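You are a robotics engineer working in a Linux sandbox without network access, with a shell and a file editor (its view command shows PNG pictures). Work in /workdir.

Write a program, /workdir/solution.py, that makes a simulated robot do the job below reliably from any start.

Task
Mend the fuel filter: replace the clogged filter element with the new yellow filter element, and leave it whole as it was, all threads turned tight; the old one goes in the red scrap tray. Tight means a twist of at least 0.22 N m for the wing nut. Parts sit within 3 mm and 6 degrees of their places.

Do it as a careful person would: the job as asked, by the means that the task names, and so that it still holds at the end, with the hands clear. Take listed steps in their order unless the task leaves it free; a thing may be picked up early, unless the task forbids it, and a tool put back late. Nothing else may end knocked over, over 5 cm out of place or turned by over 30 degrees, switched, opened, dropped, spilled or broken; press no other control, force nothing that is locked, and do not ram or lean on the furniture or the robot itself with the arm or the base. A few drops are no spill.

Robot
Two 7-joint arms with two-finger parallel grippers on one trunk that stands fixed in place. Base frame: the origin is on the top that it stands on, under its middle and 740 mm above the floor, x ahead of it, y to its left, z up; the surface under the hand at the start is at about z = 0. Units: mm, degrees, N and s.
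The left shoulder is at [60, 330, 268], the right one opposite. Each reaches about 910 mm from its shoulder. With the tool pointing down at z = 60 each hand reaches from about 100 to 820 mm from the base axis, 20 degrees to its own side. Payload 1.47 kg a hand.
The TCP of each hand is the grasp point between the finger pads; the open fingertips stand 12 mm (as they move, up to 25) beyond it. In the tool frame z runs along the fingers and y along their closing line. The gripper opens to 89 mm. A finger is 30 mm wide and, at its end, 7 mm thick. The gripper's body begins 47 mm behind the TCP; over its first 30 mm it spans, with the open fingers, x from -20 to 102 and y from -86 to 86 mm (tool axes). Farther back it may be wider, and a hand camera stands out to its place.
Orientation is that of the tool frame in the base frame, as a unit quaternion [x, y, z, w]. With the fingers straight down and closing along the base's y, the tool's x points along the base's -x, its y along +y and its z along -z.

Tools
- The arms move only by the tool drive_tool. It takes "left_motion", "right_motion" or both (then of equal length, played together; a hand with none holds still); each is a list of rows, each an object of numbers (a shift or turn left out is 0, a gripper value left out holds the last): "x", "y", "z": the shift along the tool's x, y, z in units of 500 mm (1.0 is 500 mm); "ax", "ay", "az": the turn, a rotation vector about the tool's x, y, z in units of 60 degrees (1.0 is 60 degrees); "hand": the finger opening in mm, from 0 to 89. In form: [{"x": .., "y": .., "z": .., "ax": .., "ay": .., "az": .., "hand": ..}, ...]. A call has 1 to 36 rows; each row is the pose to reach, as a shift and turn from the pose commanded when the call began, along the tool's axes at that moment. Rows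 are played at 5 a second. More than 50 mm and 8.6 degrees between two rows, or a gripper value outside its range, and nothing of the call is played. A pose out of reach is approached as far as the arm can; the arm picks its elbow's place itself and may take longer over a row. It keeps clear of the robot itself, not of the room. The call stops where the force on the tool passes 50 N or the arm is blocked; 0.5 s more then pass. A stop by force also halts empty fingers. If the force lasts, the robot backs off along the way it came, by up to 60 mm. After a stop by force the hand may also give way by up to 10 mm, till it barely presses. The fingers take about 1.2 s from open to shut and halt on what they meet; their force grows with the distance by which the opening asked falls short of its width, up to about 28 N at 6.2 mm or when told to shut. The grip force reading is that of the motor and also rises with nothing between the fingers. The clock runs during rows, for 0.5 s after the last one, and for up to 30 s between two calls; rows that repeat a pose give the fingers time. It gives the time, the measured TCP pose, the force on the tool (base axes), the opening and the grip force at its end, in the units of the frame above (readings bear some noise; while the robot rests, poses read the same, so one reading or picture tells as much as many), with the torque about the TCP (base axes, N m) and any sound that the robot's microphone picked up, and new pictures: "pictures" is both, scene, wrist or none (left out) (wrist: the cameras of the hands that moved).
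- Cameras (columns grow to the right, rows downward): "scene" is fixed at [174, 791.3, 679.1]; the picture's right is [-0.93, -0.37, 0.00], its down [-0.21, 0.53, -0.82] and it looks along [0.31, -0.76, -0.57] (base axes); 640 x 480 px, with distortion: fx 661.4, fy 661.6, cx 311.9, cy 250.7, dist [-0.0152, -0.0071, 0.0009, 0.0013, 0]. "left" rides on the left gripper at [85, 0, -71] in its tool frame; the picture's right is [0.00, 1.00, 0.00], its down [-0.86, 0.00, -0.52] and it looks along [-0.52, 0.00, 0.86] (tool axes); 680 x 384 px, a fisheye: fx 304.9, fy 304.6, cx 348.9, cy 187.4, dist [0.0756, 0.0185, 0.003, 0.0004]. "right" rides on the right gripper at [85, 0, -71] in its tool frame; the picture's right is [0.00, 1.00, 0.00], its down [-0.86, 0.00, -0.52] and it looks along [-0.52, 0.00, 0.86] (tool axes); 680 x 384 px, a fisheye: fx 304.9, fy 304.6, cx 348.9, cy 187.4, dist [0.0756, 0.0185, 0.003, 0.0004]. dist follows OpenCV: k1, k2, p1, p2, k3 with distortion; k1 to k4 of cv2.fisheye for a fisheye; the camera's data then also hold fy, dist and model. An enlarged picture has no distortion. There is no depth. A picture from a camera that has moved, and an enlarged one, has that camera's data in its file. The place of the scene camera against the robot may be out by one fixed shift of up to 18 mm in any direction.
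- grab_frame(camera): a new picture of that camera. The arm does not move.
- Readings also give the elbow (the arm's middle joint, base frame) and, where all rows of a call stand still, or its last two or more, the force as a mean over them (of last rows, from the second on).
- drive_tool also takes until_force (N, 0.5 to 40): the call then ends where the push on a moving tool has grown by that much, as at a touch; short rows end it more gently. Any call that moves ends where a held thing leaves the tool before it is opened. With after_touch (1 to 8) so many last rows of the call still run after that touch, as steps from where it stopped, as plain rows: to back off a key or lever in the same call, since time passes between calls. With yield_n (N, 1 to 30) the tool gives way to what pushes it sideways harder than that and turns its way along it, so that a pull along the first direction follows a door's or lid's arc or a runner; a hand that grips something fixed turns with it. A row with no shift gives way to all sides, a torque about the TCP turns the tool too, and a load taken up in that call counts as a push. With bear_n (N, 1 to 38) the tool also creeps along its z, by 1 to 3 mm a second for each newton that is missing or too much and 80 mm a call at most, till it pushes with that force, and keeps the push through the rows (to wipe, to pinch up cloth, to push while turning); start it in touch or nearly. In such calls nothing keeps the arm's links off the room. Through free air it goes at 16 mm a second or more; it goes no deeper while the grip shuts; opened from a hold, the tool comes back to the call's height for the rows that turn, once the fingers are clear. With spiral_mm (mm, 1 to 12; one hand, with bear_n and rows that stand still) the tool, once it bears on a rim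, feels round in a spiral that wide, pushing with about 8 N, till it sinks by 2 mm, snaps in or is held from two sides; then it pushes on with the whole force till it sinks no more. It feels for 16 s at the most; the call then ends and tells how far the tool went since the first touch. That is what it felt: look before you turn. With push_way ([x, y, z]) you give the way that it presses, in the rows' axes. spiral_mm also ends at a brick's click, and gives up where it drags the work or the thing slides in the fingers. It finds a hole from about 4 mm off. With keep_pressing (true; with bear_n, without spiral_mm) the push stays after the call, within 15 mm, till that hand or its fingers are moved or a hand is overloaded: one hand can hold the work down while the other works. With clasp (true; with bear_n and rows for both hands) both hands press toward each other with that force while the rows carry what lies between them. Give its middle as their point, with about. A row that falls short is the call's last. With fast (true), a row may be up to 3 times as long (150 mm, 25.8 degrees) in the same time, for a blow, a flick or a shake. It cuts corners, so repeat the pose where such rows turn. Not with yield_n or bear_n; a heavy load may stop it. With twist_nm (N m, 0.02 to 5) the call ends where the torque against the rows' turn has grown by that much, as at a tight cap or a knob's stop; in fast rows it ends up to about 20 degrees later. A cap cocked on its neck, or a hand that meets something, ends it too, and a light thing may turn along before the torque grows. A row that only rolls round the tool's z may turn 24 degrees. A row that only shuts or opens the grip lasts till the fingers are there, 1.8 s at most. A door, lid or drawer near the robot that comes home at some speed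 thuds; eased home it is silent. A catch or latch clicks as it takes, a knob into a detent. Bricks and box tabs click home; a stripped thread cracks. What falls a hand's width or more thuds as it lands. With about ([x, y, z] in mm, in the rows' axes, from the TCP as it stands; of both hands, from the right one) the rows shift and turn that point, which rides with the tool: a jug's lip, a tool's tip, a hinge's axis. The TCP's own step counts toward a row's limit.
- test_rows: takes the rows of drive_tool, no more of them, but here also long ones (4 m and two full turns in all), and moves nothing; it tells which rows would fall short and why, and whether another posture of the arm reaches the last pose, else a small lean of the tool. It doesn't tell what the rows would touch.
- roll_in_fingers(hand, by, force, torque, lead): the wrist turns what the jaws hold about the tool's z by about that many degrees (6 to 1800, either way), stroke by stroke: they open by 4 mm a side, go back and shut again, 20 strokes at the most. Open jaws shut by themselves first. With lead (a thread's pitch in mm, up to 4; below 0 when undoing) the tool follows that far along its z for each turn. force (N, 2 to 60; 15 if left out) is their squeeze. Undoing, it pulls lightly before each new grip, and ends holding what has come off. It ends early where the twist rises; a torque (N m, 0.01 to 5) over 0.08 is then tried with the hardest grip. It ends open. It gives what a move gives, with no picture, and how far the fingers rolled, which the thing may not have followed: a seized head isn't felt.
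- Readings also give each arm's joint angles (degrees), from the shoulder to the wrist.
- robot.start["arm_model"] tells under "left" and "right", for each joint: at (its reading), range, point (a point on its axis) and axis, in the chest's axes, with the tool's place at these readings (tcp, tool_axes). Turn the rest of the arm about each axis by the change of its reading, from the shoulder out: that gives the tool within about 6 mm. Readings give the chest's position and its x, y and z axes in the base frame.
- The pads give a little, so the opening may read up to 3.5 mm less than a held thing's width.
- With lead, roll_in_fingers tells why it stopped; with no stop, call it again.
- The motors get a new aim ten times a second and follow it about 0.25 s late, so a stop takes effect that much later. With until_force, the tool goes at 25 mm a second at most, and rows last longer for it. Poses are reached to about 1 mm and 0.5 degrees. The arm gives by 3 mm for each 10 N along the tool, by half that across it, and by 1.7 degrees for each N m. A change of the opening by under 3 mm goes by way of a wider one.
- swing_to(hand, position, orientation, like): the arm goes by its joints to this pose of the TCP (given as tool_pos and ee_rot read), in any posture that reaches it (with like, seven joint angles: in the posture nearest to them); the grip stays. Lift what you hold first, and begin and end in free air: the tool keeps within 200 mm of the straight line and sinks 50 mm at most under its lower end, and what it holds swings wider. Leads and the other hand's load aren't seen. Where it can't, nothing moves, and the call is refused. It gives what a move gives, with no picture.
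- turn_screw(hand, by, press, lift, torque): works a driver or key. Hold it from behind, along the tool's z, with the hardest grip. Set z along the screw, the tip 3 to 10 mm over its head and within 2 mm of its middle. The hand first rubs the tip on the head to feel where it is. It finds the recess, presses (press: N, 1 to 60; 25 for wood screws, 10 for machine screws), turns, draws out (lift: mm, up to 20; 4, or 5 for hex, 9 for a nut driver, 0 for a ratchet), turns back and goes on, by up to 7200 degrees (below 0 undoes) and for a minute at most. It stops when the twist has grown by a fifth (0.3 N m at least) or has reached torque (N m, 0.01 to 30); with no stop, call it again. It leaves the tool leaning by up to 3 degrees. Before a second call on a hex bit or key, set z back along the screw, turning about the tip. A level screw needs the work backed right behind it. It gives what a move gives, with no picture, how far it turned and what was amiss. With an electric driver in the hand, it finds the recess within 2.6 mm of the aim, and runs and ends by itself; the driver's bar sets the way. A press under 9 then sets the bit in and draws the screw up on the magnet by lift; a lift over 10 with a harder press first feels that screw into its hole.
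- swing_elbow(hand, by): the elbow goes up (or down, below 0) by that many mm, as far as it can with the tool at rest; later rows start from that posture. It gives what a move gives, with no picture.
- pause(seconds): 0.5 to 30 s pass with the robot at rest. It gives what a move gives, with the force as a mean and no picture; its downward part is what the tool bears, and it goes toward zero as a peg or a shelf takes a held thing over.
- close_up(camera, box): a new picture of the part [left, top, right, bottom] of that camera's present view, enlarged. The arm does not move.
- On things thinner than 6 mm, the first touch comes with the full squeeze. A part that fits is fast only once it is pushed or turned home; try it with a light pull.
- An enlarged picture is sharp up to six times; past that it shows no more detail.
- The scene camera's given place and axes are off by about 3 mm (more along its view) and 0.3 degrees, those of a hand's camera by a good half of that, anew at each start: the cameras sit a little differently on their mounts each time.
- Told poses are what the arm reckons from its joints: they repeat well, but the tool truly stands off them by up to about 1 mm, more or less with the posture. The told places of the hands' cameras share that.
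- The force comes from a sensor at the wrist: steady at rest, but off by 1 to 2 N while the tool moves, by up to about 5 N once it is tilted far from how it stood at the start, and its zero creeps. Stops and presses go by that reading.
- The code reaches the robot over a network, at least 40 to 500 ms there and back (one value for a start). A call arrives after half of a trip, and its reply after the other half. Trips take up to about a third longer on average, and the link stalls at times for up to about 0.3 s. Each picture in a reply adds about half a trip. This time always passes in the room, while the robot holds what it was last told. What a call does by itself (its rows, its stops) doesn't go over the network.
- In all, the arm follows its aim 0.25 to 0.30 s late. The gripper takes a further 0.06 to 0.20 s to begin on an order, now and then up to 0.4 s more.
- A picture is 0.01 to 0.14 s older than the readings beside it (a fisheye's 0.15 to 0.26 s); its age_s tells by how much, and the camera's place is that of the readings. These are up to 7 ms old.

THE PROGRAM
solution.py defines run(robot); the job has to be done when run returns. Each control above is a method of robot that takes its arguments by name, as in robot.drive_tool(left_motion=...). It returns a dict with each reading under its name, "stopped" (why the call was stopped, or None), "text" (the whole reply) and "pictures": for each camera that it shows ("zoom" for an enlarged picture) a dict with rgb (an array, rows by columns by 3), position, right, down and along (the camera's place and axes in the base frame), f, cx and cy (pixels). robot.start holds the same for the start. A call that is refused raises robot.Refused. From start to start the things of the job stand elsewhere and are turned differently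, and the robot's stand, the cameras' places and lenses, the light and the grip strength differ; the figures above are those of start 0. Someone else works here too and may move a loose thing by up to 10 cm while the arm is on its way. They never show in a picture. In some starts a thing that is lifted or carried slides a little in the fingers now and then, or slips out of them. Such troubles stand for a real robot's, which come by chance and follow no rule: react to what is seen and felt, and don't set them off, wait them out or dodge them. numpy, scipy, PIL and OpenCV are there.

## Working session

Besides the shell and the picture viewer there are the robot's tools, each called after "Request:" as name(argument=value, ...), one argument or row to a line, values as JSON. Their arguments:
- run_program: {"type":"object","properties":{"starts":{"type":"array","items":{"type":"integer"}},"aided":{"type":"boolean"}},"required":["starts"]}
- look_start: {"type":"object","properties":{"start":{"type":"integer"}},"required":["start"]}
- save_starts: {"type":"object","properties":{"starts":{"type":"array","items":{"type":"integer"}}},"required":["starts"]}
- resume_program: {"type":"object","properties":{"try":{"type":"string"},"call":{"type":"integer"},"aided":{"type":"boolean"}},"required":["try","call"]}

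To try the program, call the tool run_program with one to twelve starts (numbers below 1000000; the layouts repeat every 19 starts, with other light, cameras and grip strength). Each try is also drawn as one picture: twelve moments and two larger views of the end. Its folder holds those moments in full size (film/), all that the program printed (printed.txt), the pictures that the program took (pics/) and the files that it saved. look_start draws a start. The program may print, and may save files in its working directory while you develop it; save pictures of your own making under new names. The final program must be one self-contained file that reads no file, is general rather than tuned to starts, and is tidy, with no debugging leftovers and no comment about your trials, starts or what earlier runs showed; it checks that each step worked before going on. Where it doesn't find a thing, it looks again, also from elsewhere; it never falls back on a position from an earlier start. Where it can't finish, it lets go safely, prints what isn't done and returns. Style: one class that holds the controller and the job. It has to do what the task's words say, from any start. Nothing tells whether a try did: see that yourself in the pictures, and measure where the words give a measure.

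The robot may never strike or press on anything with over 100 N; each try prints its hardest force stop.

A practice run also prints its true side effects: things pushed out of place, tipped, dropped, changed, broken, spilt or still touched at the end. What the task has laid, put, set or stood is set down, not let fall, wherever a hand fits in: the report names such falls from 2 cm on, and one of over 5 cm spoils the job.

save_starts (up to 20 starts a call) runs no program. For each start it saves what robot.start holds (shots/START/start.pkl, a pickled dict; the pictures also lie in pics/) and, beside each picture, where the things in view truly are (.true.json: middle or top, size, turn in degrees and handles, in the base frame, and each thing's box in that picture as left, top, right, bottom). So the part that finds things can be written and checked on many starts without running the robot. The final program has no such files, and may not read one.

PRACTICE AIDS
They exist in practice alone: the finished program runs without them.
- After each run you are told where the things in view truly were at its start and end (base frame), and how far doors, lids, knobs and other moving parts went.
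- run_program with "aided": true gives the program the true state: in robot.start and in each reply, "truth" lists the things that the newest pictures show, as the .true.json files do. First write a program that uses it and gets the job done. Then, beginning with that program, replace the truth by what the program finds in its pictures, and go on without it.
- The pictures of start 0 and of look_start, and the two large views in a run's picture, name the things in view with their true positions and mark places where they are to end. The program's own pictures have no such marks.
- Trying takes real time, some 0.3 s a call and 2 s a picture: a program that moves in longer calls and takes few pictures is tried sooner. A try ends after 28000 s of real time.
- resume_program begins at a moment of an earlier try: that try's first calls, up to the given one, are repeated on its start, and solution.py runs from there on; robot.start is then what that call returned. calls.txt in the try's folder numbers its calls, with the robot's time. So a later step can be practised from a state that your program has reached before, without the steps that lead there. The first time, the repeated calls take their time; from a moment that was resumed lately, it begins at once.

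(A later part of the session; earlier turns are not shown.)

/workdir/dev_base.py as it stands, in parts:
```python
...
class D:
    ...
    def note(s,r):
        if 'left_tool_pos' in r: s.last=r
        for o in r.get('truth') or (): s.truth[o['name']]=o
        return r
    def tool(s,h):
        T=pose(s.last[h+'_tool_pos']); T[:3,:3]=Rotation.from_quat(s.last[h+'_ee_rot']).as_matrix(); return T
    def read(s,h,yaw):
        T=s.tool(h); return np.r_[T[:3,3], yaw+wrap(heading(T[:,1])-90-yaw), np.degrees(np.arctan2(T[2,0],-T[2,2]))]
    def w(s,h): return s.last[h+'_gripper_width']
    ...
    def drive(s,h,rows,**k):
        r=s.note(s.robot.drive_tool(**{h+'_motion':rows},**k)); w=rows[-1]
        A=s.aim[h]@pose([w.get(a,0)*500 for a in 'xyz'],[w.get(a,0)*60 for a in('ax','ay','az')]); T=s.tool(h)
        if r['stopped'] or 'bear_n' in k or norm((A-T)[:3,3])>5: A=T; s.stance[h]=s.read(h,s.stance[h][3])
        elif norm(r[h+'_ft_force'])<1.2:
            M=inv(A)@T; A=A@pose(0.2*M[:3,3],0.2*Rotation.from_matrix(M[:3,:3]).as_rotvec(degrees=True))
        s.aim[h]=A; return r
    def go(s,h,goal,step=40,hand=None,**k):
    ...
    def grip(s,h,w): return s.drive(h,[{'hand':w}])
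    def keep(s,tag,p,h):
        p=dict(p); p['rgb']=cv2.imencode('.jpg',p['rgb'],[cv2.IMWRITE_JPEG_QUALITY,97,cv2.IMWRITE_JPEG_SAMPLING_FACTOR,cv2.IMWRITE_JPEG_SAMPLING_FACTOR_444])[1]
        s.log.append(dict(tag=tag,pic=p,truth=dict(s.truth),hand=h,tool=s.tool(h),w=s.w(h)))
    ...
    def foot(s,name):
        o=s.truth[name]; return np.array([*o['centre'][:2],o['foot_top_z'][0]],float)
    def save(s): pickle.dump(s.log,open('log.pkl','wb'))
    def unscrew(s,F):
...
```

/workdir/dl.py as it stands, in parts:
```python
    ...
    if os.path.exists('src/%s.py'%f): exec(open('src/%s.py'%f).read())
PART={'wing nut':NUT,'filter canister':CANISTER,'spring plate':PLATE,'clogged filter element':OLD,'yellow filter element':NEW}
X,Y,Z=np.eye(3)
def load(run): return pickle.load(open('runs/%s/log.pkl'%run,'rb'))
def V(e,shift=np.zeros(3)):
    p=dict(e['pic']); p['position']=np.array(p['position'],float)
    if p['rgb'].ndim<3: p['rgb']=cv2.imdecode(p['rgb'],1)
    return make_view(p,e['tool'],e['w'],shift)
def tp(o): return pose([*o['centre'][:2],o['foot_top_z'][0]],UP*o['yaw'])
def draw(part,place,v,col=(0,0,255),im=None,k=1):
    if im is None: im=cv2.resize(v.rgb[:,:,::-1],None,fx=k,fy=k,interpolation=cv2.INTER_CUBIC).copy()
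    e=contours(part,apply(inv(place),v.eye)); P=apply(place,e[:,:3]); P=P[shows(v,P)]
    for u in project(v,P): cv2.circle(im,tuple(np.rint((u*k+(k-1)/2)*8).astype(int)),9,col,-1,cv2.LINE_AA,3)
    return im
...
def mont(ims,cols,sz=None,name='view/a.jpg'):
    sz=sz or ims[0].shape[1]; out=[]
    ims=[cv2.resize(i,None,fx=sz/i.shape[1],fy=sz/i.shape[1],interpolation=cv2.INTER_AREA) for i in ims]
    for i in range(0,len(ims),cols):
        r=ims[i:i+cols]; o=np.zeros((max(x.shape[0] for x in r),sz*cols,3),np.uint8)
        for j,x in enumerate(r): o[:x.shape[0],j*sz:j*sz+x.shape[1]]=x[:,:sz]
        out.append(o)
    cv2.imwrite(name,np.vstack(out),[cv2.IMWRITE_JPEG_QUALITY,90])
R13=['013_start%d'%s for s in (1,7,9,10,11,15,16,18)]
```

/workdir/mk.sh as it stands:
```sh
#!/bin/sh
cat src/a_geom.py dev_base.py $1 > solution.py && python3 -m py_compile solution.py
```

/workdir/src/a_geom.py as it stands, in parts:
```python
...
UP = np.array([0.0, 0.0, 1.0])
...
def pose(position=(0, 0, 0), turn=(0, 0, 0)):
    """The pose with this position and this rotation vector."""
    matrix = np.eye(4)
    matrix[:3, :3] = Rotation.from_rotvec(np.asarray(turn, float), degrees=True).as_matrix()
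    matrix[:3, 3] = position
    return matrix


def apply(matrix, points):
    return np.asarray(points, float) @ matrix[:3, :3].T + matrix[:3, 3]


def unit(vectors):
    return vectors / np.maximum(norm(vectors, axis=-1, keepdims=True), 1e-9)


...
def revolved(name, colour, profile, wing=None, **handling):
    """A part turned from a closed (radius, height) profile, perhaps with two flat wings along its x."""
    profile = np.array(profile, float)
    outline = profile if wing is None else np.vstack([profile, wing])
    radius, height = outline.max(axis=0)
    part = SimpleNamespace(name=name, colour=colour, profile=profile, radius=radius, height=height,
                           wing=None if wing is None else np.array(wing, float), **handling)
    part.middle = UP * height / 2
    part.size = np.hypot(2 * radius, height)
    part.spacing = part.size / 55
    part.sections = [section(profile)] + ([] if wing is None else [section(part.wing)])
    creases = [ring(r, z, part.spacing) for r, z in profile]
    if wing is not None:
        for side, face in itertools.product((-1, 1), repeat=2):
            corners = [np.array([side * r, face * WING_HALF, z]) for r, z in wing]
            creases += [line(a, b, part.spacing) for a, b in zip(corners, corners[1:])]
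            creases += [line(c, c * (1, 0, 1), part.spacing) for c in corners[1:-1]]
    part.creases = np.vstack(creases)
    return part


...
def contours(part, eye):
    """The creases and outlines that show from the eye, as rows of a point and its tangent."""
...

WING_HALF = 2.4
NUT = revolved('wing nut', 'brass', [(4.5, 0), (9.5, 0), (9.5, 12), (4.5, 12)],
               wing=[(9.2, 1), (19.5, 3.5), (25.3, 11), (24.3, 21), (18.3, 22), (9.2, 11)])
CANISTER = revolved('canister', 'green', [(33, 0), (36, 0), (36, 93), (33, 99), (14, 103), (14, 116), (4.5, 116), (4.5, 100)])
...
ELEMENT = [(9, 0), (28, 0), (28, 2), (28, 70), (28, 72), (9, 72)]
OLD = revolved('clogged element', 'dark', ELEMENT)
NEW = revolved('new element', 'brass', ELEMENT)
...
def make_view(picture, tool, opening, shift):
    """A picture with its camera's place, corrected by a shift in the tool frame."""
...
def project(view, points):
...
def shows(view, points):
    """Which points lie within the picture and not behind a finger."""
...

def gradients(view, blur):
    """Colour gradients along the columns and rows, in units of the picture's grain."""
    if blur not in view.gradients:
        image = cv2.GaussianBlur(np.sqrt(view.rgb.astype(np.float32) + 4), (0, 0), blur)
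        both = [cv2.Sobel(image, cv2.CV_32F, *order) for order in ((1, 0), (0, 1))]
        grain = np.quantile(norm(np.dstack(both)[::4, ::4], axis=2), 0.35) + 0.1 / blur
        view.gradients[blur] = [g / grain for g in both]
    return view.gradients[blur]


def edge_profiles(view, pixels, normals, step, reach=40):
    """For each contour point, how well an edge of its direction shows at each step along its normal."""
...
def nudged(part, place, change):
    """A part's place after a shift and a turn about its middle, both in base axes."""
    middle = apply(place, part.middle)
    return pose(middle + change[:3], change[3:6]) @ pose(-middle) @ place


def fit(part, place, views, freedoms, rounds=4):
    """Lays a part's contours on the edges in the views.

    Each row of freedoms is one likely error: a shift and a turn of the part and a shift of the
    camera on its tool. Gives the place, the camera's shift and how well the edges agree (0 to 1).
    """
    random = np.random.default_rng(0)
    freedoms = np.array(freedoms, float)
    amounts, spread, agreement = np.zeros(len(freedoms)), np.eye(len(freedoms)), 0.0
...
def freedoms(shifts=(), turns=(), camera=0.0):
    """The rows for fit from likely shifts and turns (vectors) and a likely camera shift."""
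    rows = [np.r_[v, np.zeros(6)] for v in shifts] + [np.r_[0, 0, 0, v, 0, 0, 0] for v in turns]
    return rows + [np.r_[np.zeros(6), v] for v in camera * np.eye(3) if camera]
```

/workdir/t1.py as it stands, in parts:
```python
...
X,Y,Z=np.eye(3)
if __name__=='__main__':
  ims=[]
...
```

View /workdir/view/a.jpg

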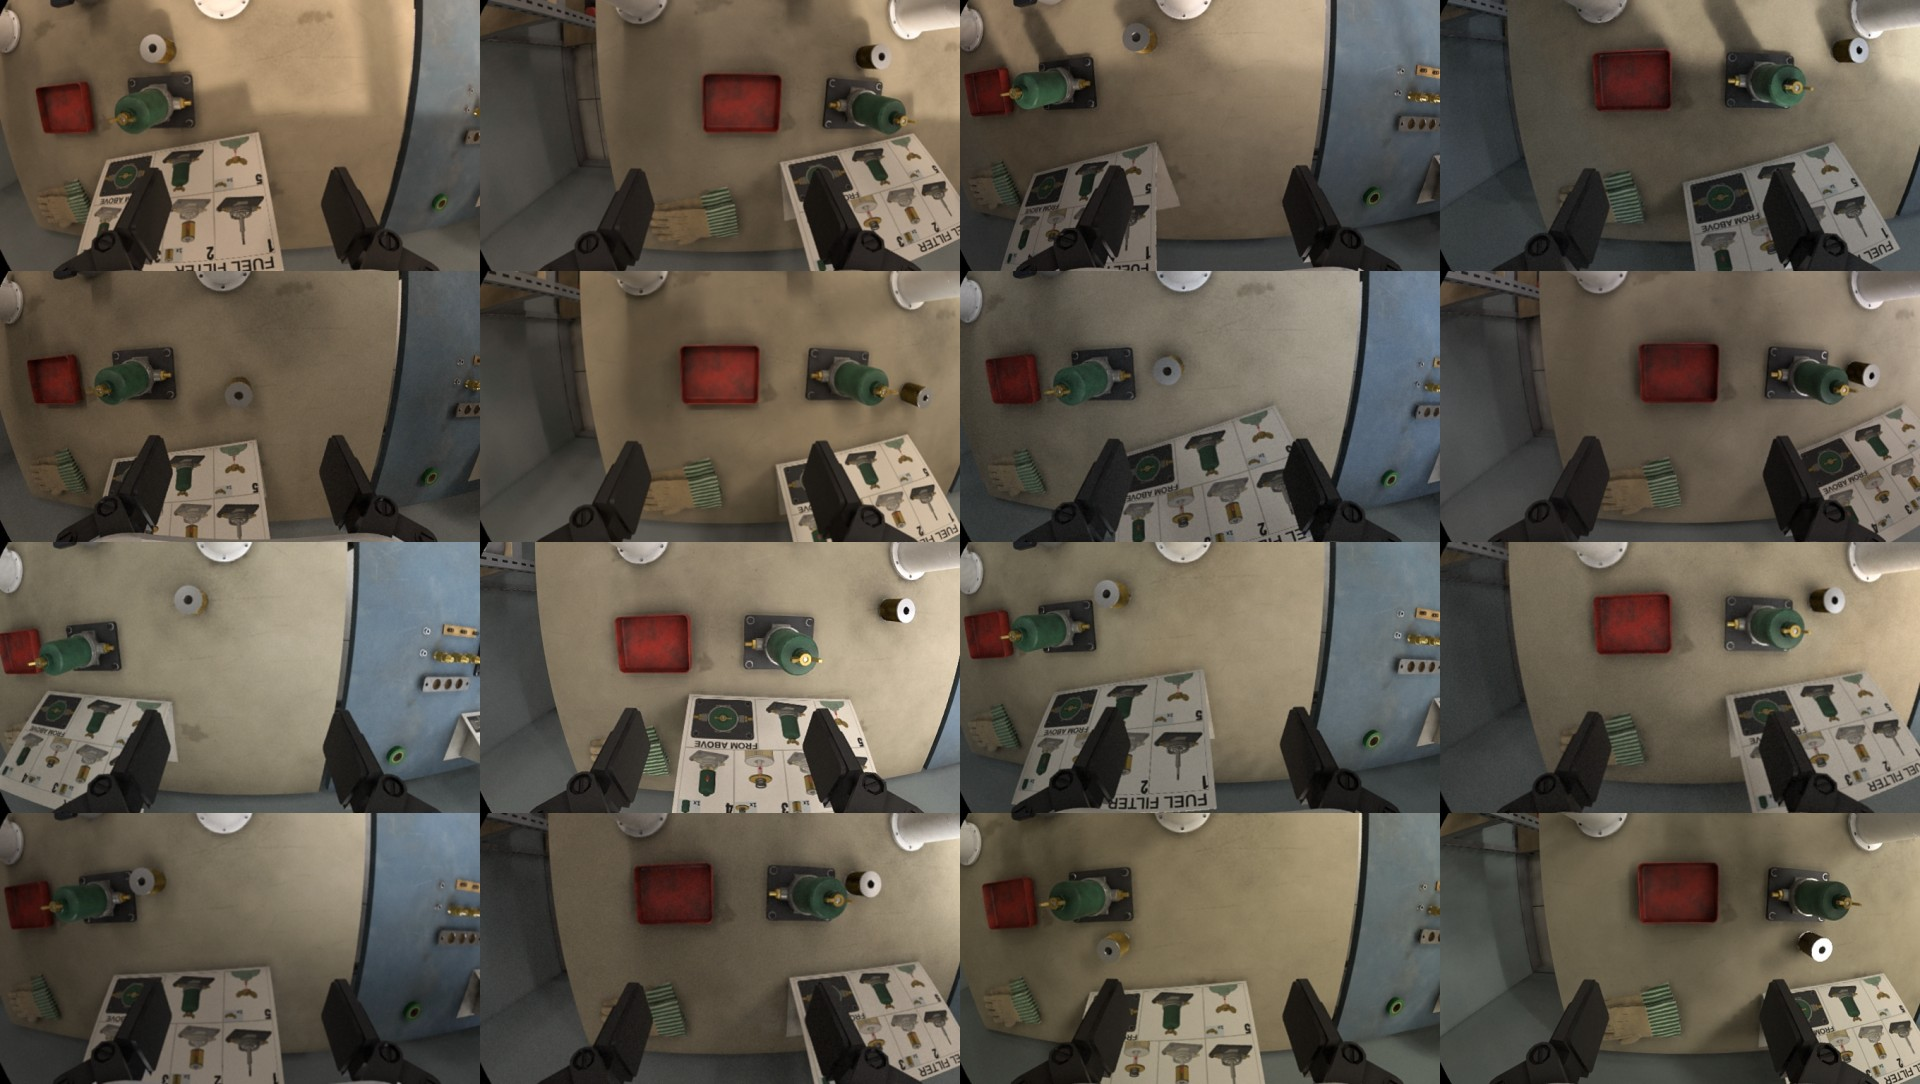

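```bash
cd /workdir && cat > ba.py <<'E'
exec(open('dl.py').read())
G=globals()
def score(part,groups):
    tot=[]
    for P,vs in groups:
        for v in vs:
            e=contours(part,apply(inv(P),v.eye)); pts=apply(P,e[:,:3]); ok=shows(v,pts)
            if ok.sum()<10: continue
            px=project(v,pts[ok]); n=unit(project(v,pts[ok]+0.1*e[ok,3:]@P[:3,:3].T)-px)@[[0,1],[-1,0]]
            tot.append(edge_profiles(v,px,n,0.7,8)[:,8].mean())
    return np.mean(tot)
def mknut(d):
    G['WING_HALF']=d['t']
    return revolved('n','brass',[(d['b'],0),(d['r'],0),(d['r'],d['h']),(d['b'],d['h'])],wing=[(d['r']-0.2,d['z0']),(d['r1'],d['z1']),(d['r2'],d['z2']),(d['r3'],d['z3']),(d['r4'],d['z4']),(d['r']-0.2,d['z5'])])
if __name__=='__main__':
    d=dict(t=2.2,b=4.7,r=9.5,h=12,z0=2,r1=19.5,z1=4.5,r2=25,z2=12,r3=24,z3=21,r4=18.3,z4=22,z5=11)
    logs=[[e for e in load(r) if e['tag']=='cal'] for r in R13[:5]]
    for it in range(3):
        part=mknut(d); groups=[]
        for st in logs:
            P=tp(st[0]['truth']['wing nut']); Q,sh,q=fit(part,P,[V(e) for e in st],freedoms([2*X,2*Y],[3*Z],1.7),5)
            print((Q-P)[:3,3].round(2),sh.round(2),round(q,2)); groups.append((Q,[V(e,sh) for e in st[1:5]]))
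        for k in d:
            c=[d[k]+s*(0.25 if it==0 else 0.12)*(1 if k in 't b r h' else 1.6) for s in(-3,-2,-1,0,1,2,3)]; sc=[score(mknut({**d,k:x}),groups) for x in c]; d[k]=round(c[int(np.argmax(sc))],2)
        print(d,max(sc))
    part=mknut(d); mont([draw(part,Q,v) for Q,vs in groups[:2] for v in vs[:2]],4,480)
E
time python3 ba.py
```

```text
[-1.11  0.33  0.  ] [ 1.91 -1.86  0.01] 0.15
[-0.11  0.44  0.  ] [-0.86  0.12  3.05] 0.21
[ 0.73 -1.17  0.  ] [ 1.19 -0.76  1.27] 0.21
[-0.12  0.03  0.  ] [-2.35 -0.34  1.84] 0.23
[-0.33  0.11  0.  ] [-0.66 -0.31  0.3 ] 0.23
{'t': 2.2, 'b': 4.45, 'r': 9.5, 'h': 12.0, 'z0': 1.6, 'r1': 18.7, 'z1': 4.5, 'r2': 25.0, 'z2': 12.4, 'r3': 24.0, 'z3': 20.2, 'r4': 17.9, 'z4': 21.6, 'z5': 12.2} 0.3491735594067524
[-0.81 -0.19  0.  ] [ 0.18 -2.12  1.48] 0.18
[-0.26  0.33  0.  ] [-0.56 -0.05  2.77] 0.24
[ 0.79 -1.29  0.  ] [ 0.76 -0.65  1.83] 0.26
[-0.05  0.07  0.  ] [-2.36 -0.32  1.79] 0.3
[-0.31  0.44  0.  ] [-0.98 -0.29  0.95] 0.28
{'t': 2.2, 'b': 4.45, 'r': 9.5, 'h': 12.12, 'z0': 1.79, 'r1': 18.7, 'z1': 4.5, 'r2': 25.0, 'z2': 12.4, 'r3': 24.0, 'z3': 20.2, 'r4': 18.48, 'z4': 21.41, 'z5': 12.39} 0.36963767662208336
[-0.86 -0.11  0.  ] [ 0.35 -2.17  1.28] 0.18
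[-0.19  0.37  0.  ] [-0.23 -0.04  2.38] 0.25
[ 0.73 -1.23  0.  ] [ 0.91 -0.72  1.56] 0.28
[-0.06  0.06  0.  ] [-2.29 -0.31  1.67] 0.31
[-0.39 -0.16  0.  ] [-1.44 -0.31  1.16] 0.3
{'t': 2.2, 'b': 4.45, 'r': 9.5, 'h': 12.12, 'z0': 1.79, 'r1': 18.7, 'z1': 4.5, 'r2': 25.0, 'z2': 12.4, 'r3': 24.0, 'z3': 20.2, 'r4': 18.1, 'z4': 21.22, 'z5': 12.39} 0.4071840899994825
real	0m26.825s
user	0m28.942s
sys	0m1.951s
```

```bash
cd /workdir && python3 - <<'E'
import re
s=open('src/a_geom.py').read()
a=s.index('def fit('); 
s=s[:a]+'''def fit(part, place, views, shifts, turns=(), rounds=4):
    """Lays a part's contours on the edges in the views.

    shifts and turns are the likely errors of the place, as vectors in base axes.
    Gives the place and how well the edges agree there (0 to 1).
    """
    random = np.random.default_rng(0)
    freedoms = np.array([np.r_[v, 0, 0, 0] for v in shifts] + [np.r_[0, 0, 0, v] for v in turns])
    amounts, spread, agreement = np.zeros(len(freedoms)), np.eye(len(freedoms)), 0.0
    for _ in range(rounds):
        now = nudged(part, place, amounts @ freedoms)
        profiles, slopes = [], []
        for view in views:
            points, pixels, normals = outline(part, now, view)
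            if len(points) < 10:
                continue
            motions = [f[:3] + np.cross(np.radians(f[3:]), points - apply(now, part.middle)) for f in freedoms]
            slope = 100 * np.array([((project(view, points + m / 100) - pixels) * normals).sum(axis=1) for m in motions])
            step = max(np.sqrt(((spread @ slope) ** 2).sum(axis=0).mean()) / 12, 0.6)
            profiles.append(edge_profiles(view, pixels, normals, step))
            slopes.append(slope / step)
        if not profiles:
            return place, 0.0
        profiles, slopes = np.vstack(profiles), np.hstack(slopes)
        chance = profiles.mean(axis=1, keepdims=True)
        table = ((profiles - chance) / (1 - chance)).astype(np.float32).ravel()
        middle = profiles.shape[1] // 2
        rows = np.arange(len(profiles)) * profiles.shape[1] + middle
        best, scatter = np.zeros(len(freedoms)), spread
        for count in (100 * len(freedoms) ** 2, 400, 300, 200, 200):
            trials = np.vstack([best, best + random.standard_normal((count, len(freedoms))) @ scatter])
            scores = table[rows + np.clip(np.rint(trials @ slopes), -middle, middle).astype(int)].mean(axis=1)
            order = np.argsort(0.002 * ((amounts + trials) ** 2).sum(axis=1) - scores)
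            best, agreement = trials[order[0]], scores[order[0]]
            scatter = np.linalg.cholesky(np.cov(trials[order[:25]].T) + 0.001 * spread.T @ spread).T
        amounts = amounts + best
        spread = np.linalg.cholesky(inv(slopes @ slopes.T / len(profiles) / 16 + inv(spread.T @ spread))).T
    return nudged(part, place, amounts @ freedoms), float(agreement)
'''
s=s.replace('''def gradients(view, blur):''','''def outline(part, place, view):
    """The contour points of a part that show in a view, with their pixels and their normals there."""
    edges = contours(part, apply(inv(place), view.eye))
    edges = edges[shows(view, apply(place, edges[:, :3]))]
    points = apply(place, edges[:, :3])
    pixels = project(view, points)
    tangents = project(view, apply(place, edges[:, :3] + 0.1 * edges[:, 3:])) - pixels
    return points, pixels, unit(tangents) @ [[0, 1], [-1, 0]]


def gradients(view, blur):''')
s=s.replace("WING_HALF = 2.4","WING_HALF = 2.2").replace("[(9.2, 1), (19.5, 3.5), (25.3, 11), (24.3, 21), (18.3, 22), (9.2, 11)]","[(9.3, 1.8), (18.7, 4.5), (25, 12.4), (24, 20.2), (18.1, 21.3), (9.3, 12)]")
open('src/a_geom.py','w').write(s)
E
cat >> dl.py <<'E'
def calib(st,part=None,verbose=False,z=0):
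    part=part or NUT
    P=pose([0,0,z])@tp(st[0]['truth']['wing nut']); A=[];b=[];qs=[]
    for e in st:
        v=V(e); Q,q=fit(part,P,[v],[3*X,3*Y],[3*Z]); qs.append(round(q,2)); d=apply(Q,part.middle+UP*2)-v.eye
        M=(np.eye(3)-np.outer(d/d[2],UP))@v.tool[:3,:3]; A.append(np.c_[np.eye(2),-M[:2]]); b.append(Q[:2,3])
    A=np.vstack(A); b=np.concatenate(b); x=np.linalg.lstsq(A,b,rcond=None)[0]
    if verbose: print('F',(x[:2]-P[:2,3]).round(2),'c',x[2:].round(2),'res',(A@x-b).round(1),qs)
    return x[:2],x[2:]
E
cat > t2.py <<'E'
exec(open('dl.py').read())
for r in R13:
    st=[e for e in load(r) if e['tag']=='cal']; F,c=calib(st,verbose=True)
    P=tp(st[0]['truth']['wing nut']); P[:2,3]=F
    out=[]
    for e in st:
        v=V(e,c); d=unit(apply(P,NUT.middle)-v.eye); Q,q=fit(NUT,P,[v],[X,Y,3*d],[2*Z]); out.append(((Q-P)[2,3].round(1),round(q,2)))
    print('   ',[(float(a),b) for a,b in out])
E
python3 t2.py
```

```text
F [-0.58  0.2 ] c [ 1.74 -1.84  0.16] res [-0.9 -0.   0.7 -0.2 -0.1  0.2  0.5 -0.2 -0.8  0.4  0.5 -0.1] [0.46, 0.5, 0.49, 0.48, 0.48, 0.54]
    [(2.0, 0.51), (0.2, 0.52), (0.5, 0.52), (0.2, 0.48), (-2.4, 0.55), (0.3, 0.53)]
F [-0.18  0.26] c [-1.4   0.02  3.53] res [ 0.6  0.3 -0.4 -0.1 -0.5  0.  -0.4 -0.   0.6 -0.2  0.1  0. ] [0.44, 0.25, 0.33, 0.23, 0.32, 0.42]
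    [(-2.1, 0.5), (-0.3, 0.48), (0.2, 0.47), (-0.1, 0.52), (0.6, 0.53), (-0.4, 0.54)]
F [ 0.64 -0.56] c [ 1.78 -0.3   1.  ] res [ 0.4  0.5  0.3 -0.  -0.7  0.2  0.1 -0.1  0.3 -0.7 -0.5  0.1] [0.44, 0.38, 0.34, 0.29, 0.38, 0.51]
    [(1.1, 0.53), (0.7, 0.52), (2.0, 0.49), (1.1, 0.49), (2.3, 0.59), (1.1, 0.58)]
F [-0.07 -0.06] c [-2.53 -0.12  1.95] res [-0.  -0.5  0.   0.4  0.3  0.2 -0.1 -0.2  0.1  0.2 -0.2 -0.1] [0.51, 0.38, 0.37, 0.32, 0.54, 0.44]
    [(-0.2, 0.57), (-0.6, 0.53), (0.8, 0.51), (0.1, 0.52), (-1.5, 0.54), (0.7, 0.53)]
F [-0.33  0.18] c [-1.36 -0.33  1.2 ] res [-0.3 -0.4  0.2  0.2  0.   0.3 -0.1 -0.3 -0.1  0.4  0.2 -0.2] [0.54, 0.36, 0.39, 0.43, 0.54, 0.5]
    [(0.1, 0.57), (0.4, 0.52), (0.7, 0.51), (0.2, 0.55), (-0.1, 0.55), (0.5, 0.54)]
F [-0.07 -0.2 ] c [ 3.67  0.89 -1.47] res [ 0.1  0.1  0.  -0.1 -0.2  0.1 -0.1  0.1  0.2 -0.3 -0.  -0.1] [0.45, 0.41, 0.44, 0.44, 0.49, 0.49]
    [(0.4, 0.47), (0.9, 0.44), (1.9, 0.46), (0.9, 0.46), (1.2, 0.48), (1.7, 0.49)]
F [0.1  0.28] c [-0.68 -1.52  3.4 ] res [-0.  -0.1  0.2 -0.   0.1  0.2 -0.   0.  -0.1 -0.1 -0.1  0.1] [0.39, 0.27, 0.32, 0.26, 0.4, 0.42]
    [(-1.4, 0.5), (-1.1, 0.47), (-0.5, 0.45), (-1.0, 0.48), (-0.4, 0.5), (-1.1, 0.5)]
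F [ 0.02 -0.45] c [-0.58  1.43  0.91] res [-0.1  0.1  0.3  0.2 -0.3 -0.1  0.4  0.  -0.1 -0.3 -0.3  0. ] [0.56, 0.52, 0.5, 0.48, 0.55, 0.52]
    [(-1.4, 0.56), (-1.2, 0.52), (-0.2, 0.53), (0.2, 0.56), (-0.3, 0.57), (0.3, 0.55)]
```

```bash
cd /workdir && cat > ba2.py <<'E'
exec(open('dl.py').read())
from ba import score
import ba
def mkcan(d): return revolved('c','green',[(33,0),(36,0),(36,d['z1']),(d['r2'],d['z2']),(d['r3'],d['z3']),(d['r3'],d['z4']),(d['r5'],d['h']),(d['b'],d['h']),(d['b'],100)])
def mkpl(d): return revolved('p','brass',[(d['b'],0),(21,0),(21,d['t']),(d['r1'],d['t']),(d['r1'],d['h']),(d['r2'],d['h']),(d['b'],d['t'])])
def mkel(d): return revolved('e','brass',[(d['b'],0),(28,0),(28,d['t']),(d['r'],d['t']),(d['r'],72-d['t']),(28,72-d['t']),(28,72),(d['b'],72)])
logs=[load(r) for r in R13[1:7]]; cs=[calib([e for e in L if e['tag']=='cal'])[1] for L in logs]
ims=[]
for name,mk,d in (('filter canister',mkcan,dict(z1=93,r2=33,z2=99,r3=14,z3=103,z4=115,r5=13,h=116,b=4.5)),('spring plate',mkpl,dict(b=7,t=2.5,r1=10,r2=8,h=16)),('yellow filter element',mkel,dict(b=9,t=2,r=27.5))):
    es=[(e,c) for L,c in zip(logs,cs) for e in L if e['tag'].split(' ',1)[0] in('hover','around','held','fallen') and (name in e['tag'] or (name[0]=='y' and 'clog' in e['tag'])) and e['truth'].get(e['tag'].split(' ',1)[1],{}).get('tilt',9)<2][:24]
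    for it in range(3):
        part=mk(d); groups=[]; dz=[]
        for e,c in es:
            P=tp(e['truth'][e['tag'].split(' ',1)[1]]); v=V(e,c); ray=unit(apply(P,part.middle)-v.eye)
            Q,q=fit(part,P,[v],[1.5*X,1.5*Y,2*ray]); groups.append((Q,[v])); dz.append([*(Q-P)[:3,3],q])
        for k in d:
            c=[d[k]+s*(0.6 if it==0 else 0.2) for s in(-3,-2,-1,0,1,2,3)]; sc=[score(mk({**d,k:x}),groups) for x in c]; d[k]=round(c[int(np.argmax(sc))],2)
        print(name,len(es),d,round(max(sc),3),np.mean(dz,0).round(2),np.std(dz,0).round(2))
    ims+=[draw(mk(d),Q,vs[0]) for Q,vs in groups[:4]]
mont(ims,4,480)
E
time python3 ba2.py
```

```text
filter canister 24 {'z1': 94.8, 'r2': 34.2, 'z2': 98.4, 'r3': 14.0, 'z3': 101.8, 'z4': 115.0, 'r5': 13.0, 'h': 116.0, 'b': 4.5} 0.447 [ 0.04  0.05 -0.42  0.35] [0.6  0.44 1.05 0.04]
filter canister 24 {'z1': 94.6, 'r2': 34.4, 'z2': 98.0, 'r3': 14.0, 'z3': 102.0, 'z4': 115.2, 'r5': 13.0, 'h': 116.0, 'b': 4.5} 0.46 [ 0.01  0.05 -0.1   0.38] [0.55 0.42 0.78 0.03]
filter canister 24 {'z1': 94.4, 'r2': 34.6, 'z2': 97.6, 'r3': 14.0, 'z3': 102.2, 'z4': 115.2, 'r5': 13.0, 'h': 116.0, 'b': 4.5} 0.471 [-0.01  0.05 -0.04  0.39] [0.6  0.4  0.76 0.04]
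spring plate 24 {'b': 5.2, 't': 2.5, 'r1': 10.0, 'r2': 8.0, 'h': 16.0} 0.488 [ 0.87  0.04 -2.32  0.32] [0.78 0.5  1.29 0.04]
spring plate 24 {'b': 4.8, 't': 2.5, 'r1': 9.8, 'r2': 8.2, 'h': 16.2} 0.502 [ 0.73  0.02 -2.01  0.34] [0.79 0.51 1.53 0.04]
spring plate 24 {'b': 4.8, 't': 2.5, 'r1': 9.8, 'r2': 8.2, 'h': 16.2} 0.518 [ 0.71  0.   -2.04  0.38] [0.7  0.49 1.39 0.09]
yellow filter element 24 {'b': 9.6, 't': 3.8, 'r': 27.5} 0.507 [-0.13  0.03  0.05  0.38] [1.73 0.5  1.07 0.09]
yellow filter element 24 {'b': 9.6, 't': 4.0, 'r': 27.7} 0.581 [-0.06  0.   -0.66  0.5 ] [1.46 0.55 0.79 0.1 ]
yellow filter element 24 {'b': 9.6, 't': 4.2, 'r': 27.7} 0.592 [ 0.09 -0.   -0.87  0.52] [1.5  0.54 0.82 0.11]
real	0m41.622s
user	0m51.649s
sys	0m0.700s
```

View /workdir/view/a.jpg

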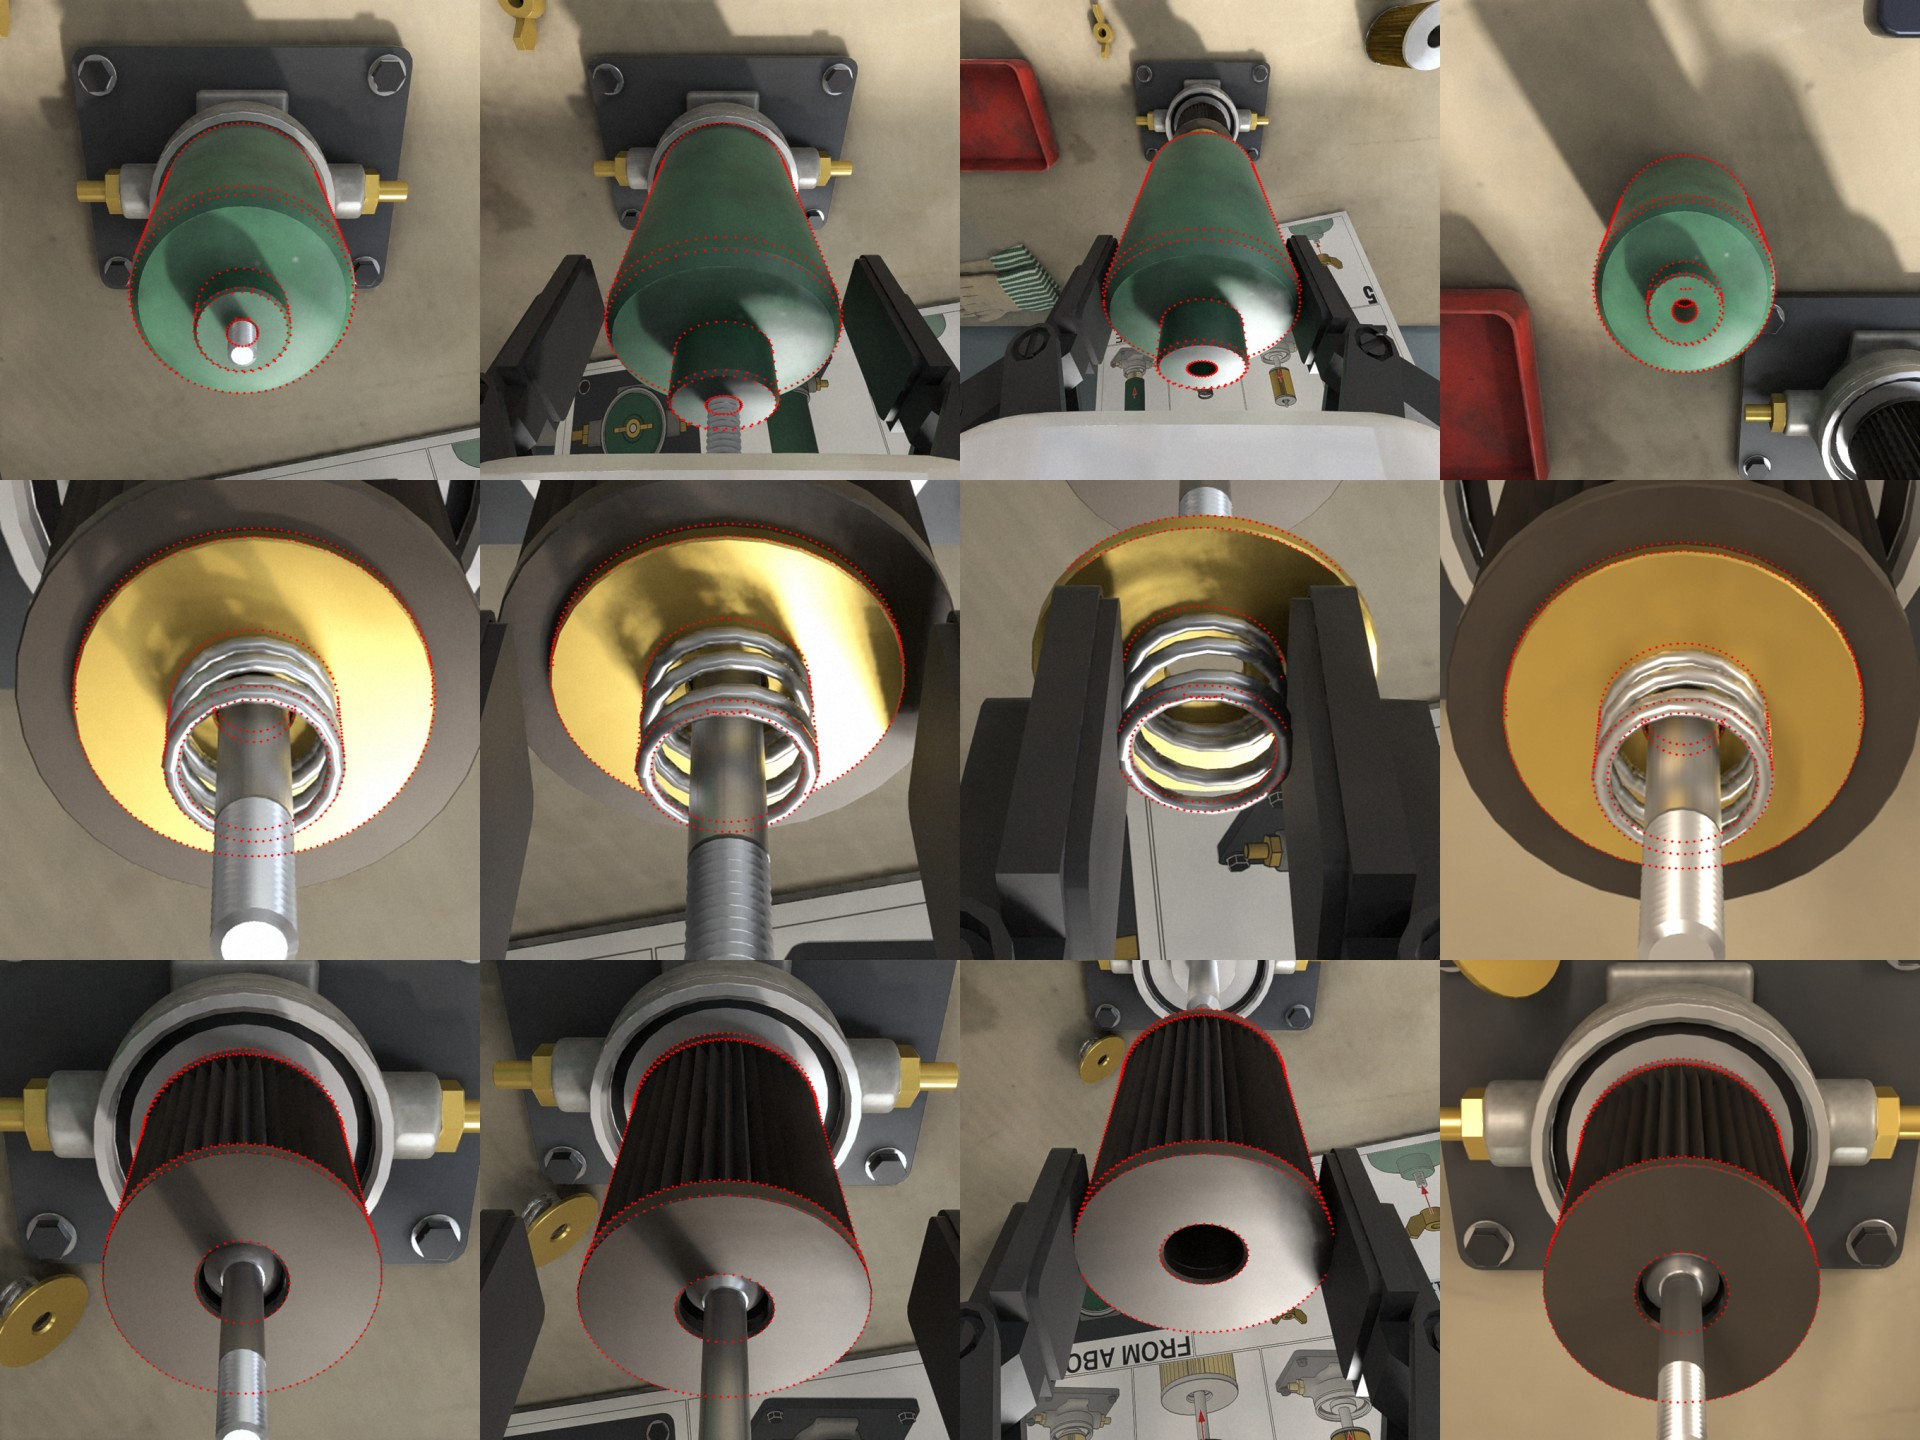

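```bash
cd /workdir && cat > ba2.py <<'E'
exec(open('dl.py').read())
from ba import score, mknut
import ba
def mkcan(d): return revolved('c','green',[(33,0),(d['R'],0),(d['R'],d['z1']),(d['r2'],d['z2']),(d['r6'],d['z6']),(d['r3'],d['z3']),(d['r3'],d['z4']),(d['r5'],d['h']),(d['b'],d['h']),(d['b'],100)])
def mkpl(d): return revolved('p','brass',[(d['b'],0),(d['R'],0),(d['R'],d['t']),(d['r1'],d['t']),(d['r1'],d['h']),(d['r2'],d['h']),(d['b'],d['t'])])
def mkel(d): return revolved('e','brass',[(d['b'],0),(d['R'],0),(d['R'],d['t']),(d['R'],72-d['t']),(d['R'],72),(d['b'],72)])
def mkn(d): 
    globals()['WING_HALF']=d['t']; return mknut(d)
logs=[load(r) for r in R13[1:8]]; cs=[calib([e for e in L if e['tag']=='cal'])[1] for L in logs]
ims=[]
for name,mk,d in (('filter canister',mkcan,dict(R=36,z1=94,r2=34.6,z2=97.6,r6=32,z6=99.5,r3=14,z3=102.2,z4=115,r5=13,h=116,b=4.5)),('spring plate',mkpl,dict(R=20.7,b=4.8,t=2.5,r1=9.8,r2=8.2,h=16.2)),('yellow filter element',mkel,dict(R=27.9,b=9.6,t=4)),('wing nut',mkn,{'t': 2.2, 'b': 4.45, 'r': 9.5, 'h': 12.12, 'z0': 1.79, 'r1': 18.7, 'z1': 4.5, 'r2': 25.0, 'z2': 12.4, 'r3': 24.0, 'z3': 20.2, 'r4': 18.1, 'z4': 21.22, 'z5': 12.39})):
    es=[(e,c) for L,c in zip(logs,cs) for e in L if e['tag'].split(' ',1)[0] in('hover','around','held','fallen') and (name in e['tag'] or (name[0]=='y' and 'clog' in e['tag'])) and e['truth'].get(e['tag'].split(' ',1)[1],{}).get('tilt',9)<2][:30]
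    for it in range(3):
        part=mk(d); groups=[]; dz=[]
        for e,c in es:
            P=tp(e['truth'][e['tag'].split(' ',1)[1]]); v=V(e,c); ray=unit(apply(P,part.middle)-v.eye)
            Q,q=fit(part,P,[v],[1.5*X,1.5*Y,(0.3 if it<2 else 2)*ray],[2*Z] if name[0]=='w' else []); groups.append((Q,[v])); dz.append([*(Q-P)[:3,3],q])
        if it<2:
          for k in d:
            c=[d[k]+s*(0.3 if it==0 else 0.1) for s in(-3,-2,-1,0,1,2,3)]; sc=[score(mk({**d,k:x}),groups) for x in c]; d[k]=round(c[int(np.argmax(sc))],2)
    print(name,len(es),d,round(max(sc),3),np.median(dz,0).round(2),np.std(dz,0).round(2))
    for t in('hover','around','held','fallen'): print('  ',t,*[np.round(z,1) for (e,c),z in zip(es,dz) if e['tag'].startswith(t)][:7])
E
time python3 ba2.py
```

```text
filter canister 30 {'R': 36.0, 'z1': 93.4, 'r2': 35.0, 'z2': 96.8, 'r6': 32.0, 'z6': 100.4, 'r3': 14.0, 'z3': 102.0, 'z4': 115.1, 'r5': 13.0, 'h': 115.9, 'b': 4.5} 0.488 [ 0.22  0.08 -0.25  0.44] [0.64 0.43 0.81 0.04]
   hover [ 0.3 -0.2 -0.7  0.5] [-0.1 -0.8  0.4  0.5] [ 0.6 -0.2 -0.4  0.5] [-0.1  0.2 -0.1  0.5] [-1.  -0.1  0.9  0.4] [ 0.7  0.3 -1.7  0.4] [ 0.3 -0.5 -1.   0.5]
   around [ 0.9  0.3 -0.5  0.4] [-0.2 -0.8  0.6  0.5] [0.2 0.5 0.2 0.5] [-0.   0.4  0.2  0.4] [-1.1  0.3  1.1  0.4] [ 0.7  0.2 -1.9  0.4] [ 0.2 -0.2 -0.8  0.4]
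   held [ 0.7  0.7 -0.3  0.4] [ 0.6 -0.5  1.3  0.5] [0.3 0.1 0.4 0.5] [0.3 0.1 0.7 0.4] [-1.2 -0.2  0.7  0.4] [ 1.1  0.  -0.5  0.4] [ 0.7 -0.2 -0.2  0.5]
   fallen [ 0.4  0.5 -0.1  0.5] [-0.2 -0.2 -0.9  0.5] [-0.   0.6 -0.6  0.5] [-1.3  0.4  0.8  0.4] [-0.1  0.1  0.4  0.4] [ 0.1 -0.3 -0.3  0.4] [ 1.   0.8 -1.2  0.4]
spring plate 30 {'R': 20.7, 'b': 4.7, 't': 2.6, 'r1': 8.9, 'r2': 8.2, 'h': 16.5} 0.497 [-0.1   0.4   0.57  0.37] [0.62 0.52 1.   0.1 ]
   hover [-0.1  0.5  0.5  0.3] [-1.4 -1.   1.4  0.3] [-0.5  0.7  1.3  0.3] [-0.2  0.4  0.7  0.3] [-0.3 -0.5  0.1  0.3] [-0.   0.7  1.3  0. ] [-0.6 -0.1  0.3  0.3]
   around [ 0.7 -0.  -1.2  0.3] [-1.2 -0.5  1.5  0.4] [-0.5 -0.1  0.3  0.3] [-0.1  0.2 -0.1  0.3] [-0.5  0.6  0.5  0.3] [-0.9 -0.   0.2  0.3]
   held [0.2 0.2 0.1 0.4] [-0.6 -0.3  1.4  0.4] [-0.6  0.3 -0.4  0.4] [-0.   0.7 -0.   0.4] [-0.2  0.9  0.1  0.4] [-0.8  0.8  0.6  0.3]
   fallen [ 0.4 -0.1  0.8  0.5] [0.  1.1 2.3 0.5] [1.1 0.4 1.6 0.5] [0.5 0.5 0.4 0.5] [1.  1.1 3.4 0.4] [0.9 0.5 1.5 0.5] [ 0.1 -0.5  0.1  0.5]
yellow filter element 30 {'R': 27.8, 'b': 9.5, 't': 4.4} 0.575 [ 0.45  0.01 -0.73  0.55] [1.44 0.56 0.9  0.1 ]
   hover [ 0.5 -0.1 -1.8  0.5] [-0.2 -0.3  0.4  0.6] [ 0.5  0.7 -0.7  0.5] [ 0.4  0.2 -1.1  0.6] [-6.8 -1.4  1.3  0. ] [-0.5  0.   0.3  0.5] [-0.1 -0.6 -1.4  0.6]
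   around [ 0.7  0.6 -0.7  0.5] [ 0.3 -0.5  0.3  0.6] [ 0.6  0.9 -0.6  0.5] [ 0.6  0.  -0.8  0.6] [-0.3  0.4  0.9  0.5] [-0.2 -0.   0.2  0.5] [ 1.2  0.3 -1.1  0.5]
   held [ 1.1 -0.1 -0.7  0.6] [ 0.6 -1.2  0.1  0.6] [0.6 0.4 0.1 0.6] [ 0.2  0.6 -1.   0.5] [-0.7  0.8 -0.1  0.5] [ 0.6  0.2 -1.2  0.6] [ 1.7  0.4 -0.9  0.5]
   fallen [ 0.4 -0.5  0.1  0.6] [-1.   0.  -0.3  0.6] [-0.1  0.2 -0.7  0.6] [ 0.9  0.2 -2.1  0.4] [ 0.6 -0.9 -2.   0.5] [-0.9 -0.8 -1.7  0.5]
wing nut 25 {'t': 2.2, 'b': 4.45, 'r': 9.4, 'h': 12.22, 'z0': 0.89, 'r1': 17.7, 'z1': 4.9, 'r2': 24.7, 'z2': 12.1, 'r3': 23.9, 'z3': 20.2, 'r4': 18.0, 'z4': 21.32, 'z5': 12.19} 0.548 [-0.12  0.32  0.34  0.49] [0.83 0.69 1.03 0.06]
   hover [ 0.2  0.5 -0.6  0.5]
   around [0.2 0.1 0.2 0.4]
   held [-0.5  0.6  0.3  0.5] [-0.7 -0.1  2.4  0.4] [ 1.5  0.5 -0.5  0.4] [-1.2 -0.3  0.5  0.4] [-1.7  0.4  1.5  0.4] [-0.5 -0.2  0.4  0.5] [-0.1  1.   0.5  0.4]
   fallen [0.2 0.5 1.2 0.6] [-0.3  0.7 -0.2  0.5] [0.4 1.9 1.7 0.6] [ 0.1 -0.7  0.4  0.5] [0.8 0.3 2.  0.6] [ 1.2 -0.5 -0.5  0.6] [-0.3  0.4 -0.2  0.6]
real	1m0.409s
user	1m18.402s
sys	0m0.905s
```

```bash
cd /workdir && python3 - <<'E'
s=open('src/a_geom.py').read()
a=s.index("NUT = revolved"); b=s.index("OLD = revolved")
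s=s[:a]+'''NUT = revolved('wing nut', 'brass', [(4.5, 0), (9.4, 0), (9.4, 12.2), (4.5, 12.2)],
               wing=[(9.2, 1.2), (18, 4.7), (24.8, 12.2), (24, 20.2), (18, 21.3), (9.2, 12.2)])
CANISTER = revolved('canister', 'green', [(33, 0), (36, 0), (36, 93.4), (35, 96.8), (32, 100.4), (14, 102), (14, 115), (13, 116), (4.5, 116), (4.5, 100)])
PLATE = revolved('spring plate', 'brass', [(4.8, 0), (20.7, 0), (20.7, 2.5), (9.8, 2.5), (9.8, 16.3), (8.2, 16.3), (4.8, 2.5)])
ELEMENT = [(9.5, 0), (27.9, 0), (27.9, 4.2), (27.9, 67.8), (27.9, 72), (9.5, 72)]
'''+s[b:]
open('src/a_geom.py','w').write(s)
E
cat > x2.py <<'E'
GR={'wing nut':(27,45,174),'filter canister':(88,89,50),'spring plate':(30,45,130),'clogged filter element':(75,80,58)}
def extra(r): return ' | '.join(l[:230] for l in r['text'].split('\n') if not l.startswith(('left_','right_','time','chest')) and 'joints allow' not in l)
def run(robot):
    s=D(robot); h='right'; F=s.foot('wing nut')[:2]
    try:
        s.go('left',[480,580,400,0,0])
        for y in(0,-90,-179):
            s.go(h,[330,60,330,y,0]); s.note(robot.pause(seconds=0.5)); p=s.note(robot.grab_frame(camera='scene'))['pictures']['scene']
            u=project(make_view(p,np.eye(4),0,np.zeros(3)),np.array([330,60,420.])); b=[u[0]-200,u[1]-150,u[0]+200,u[1]+150]; b=np.clip(b,0,[640,480,640,480])
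            if b[2]-b[0]>50 and b[3]-b[1]>50: s.keep('hand',s.note(robot.close_up(camera='scene',box=[int(x) for x in b]))['pictures']['zoom'],h)
        s.go(h,[*F,300,-90,0]); s.unscrew(F)
        for (name,(up,op,seat)),park in zip(GR.items(),((-130,-70),(110,-130),(-20,-140),None)):
            if name!='wing nut':
                s.go(h,[*F,290,0,0],hand=op); s.go(h,[*F,seat+up,0,0],step=20); s.grip(h,0)
            print('==',name)
            for off in((1,0),(0,1.5),(-2,0),(2,-2),(0,3.5)):
                if 'element' in name: off=np.array(off)*1.6
                s.go(h,np.r_[s.stance[h][:2],185+up,0,0],step=15); 
                if s.w(h)<5: print('lost'); raise SystemError
                s.go(h,np.r_[F+off,185+up,0,0])
                r=s.go(h,np.r_[F+off,seat+up-4,0,0],step=5,until_force=4); t=s.tool(h)[:3,3]-[*F,seat+up]; print(off,'stop',t.round(1),r[h+'_ft_force'],end=' ')
                if t[2]>1.5:
                    t0=r['time']; r=s.drive(h,[{}]*2,bear_n=8,spiral_mm=5); print('\n    spiral',(s.tool(h)[:3,3]-[*F,seat+up]).round(1),r[h+'_ft_force'],round(r['time']-t0),extra(r),end=' ')
                    s.note(robot.grab_frame(camera=h)); o=s.truth[name]; print(o['centre'],o['foot_top_z'],o['tilt'],end='')
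                print()
            if park is None: break
            s.go(h,np.r_[s.stance[h][:2],190+up,0,0],step=15); s.go(h,np.r_[F+park,190+up,0,0]); s.go(h,np.r_[F+park,20+up,0,0]); s.go(h,np.r_[F+park,up-5,0,0],step=5,until_force=3); s.grip(h,op); s.go(h,np.r_[F+park,290,0,0])
    except Exception as e:
        import traceback; traceback.print_exc()
    s.save()
E
./mk.sh x2.py
```

```text
(no output)
```

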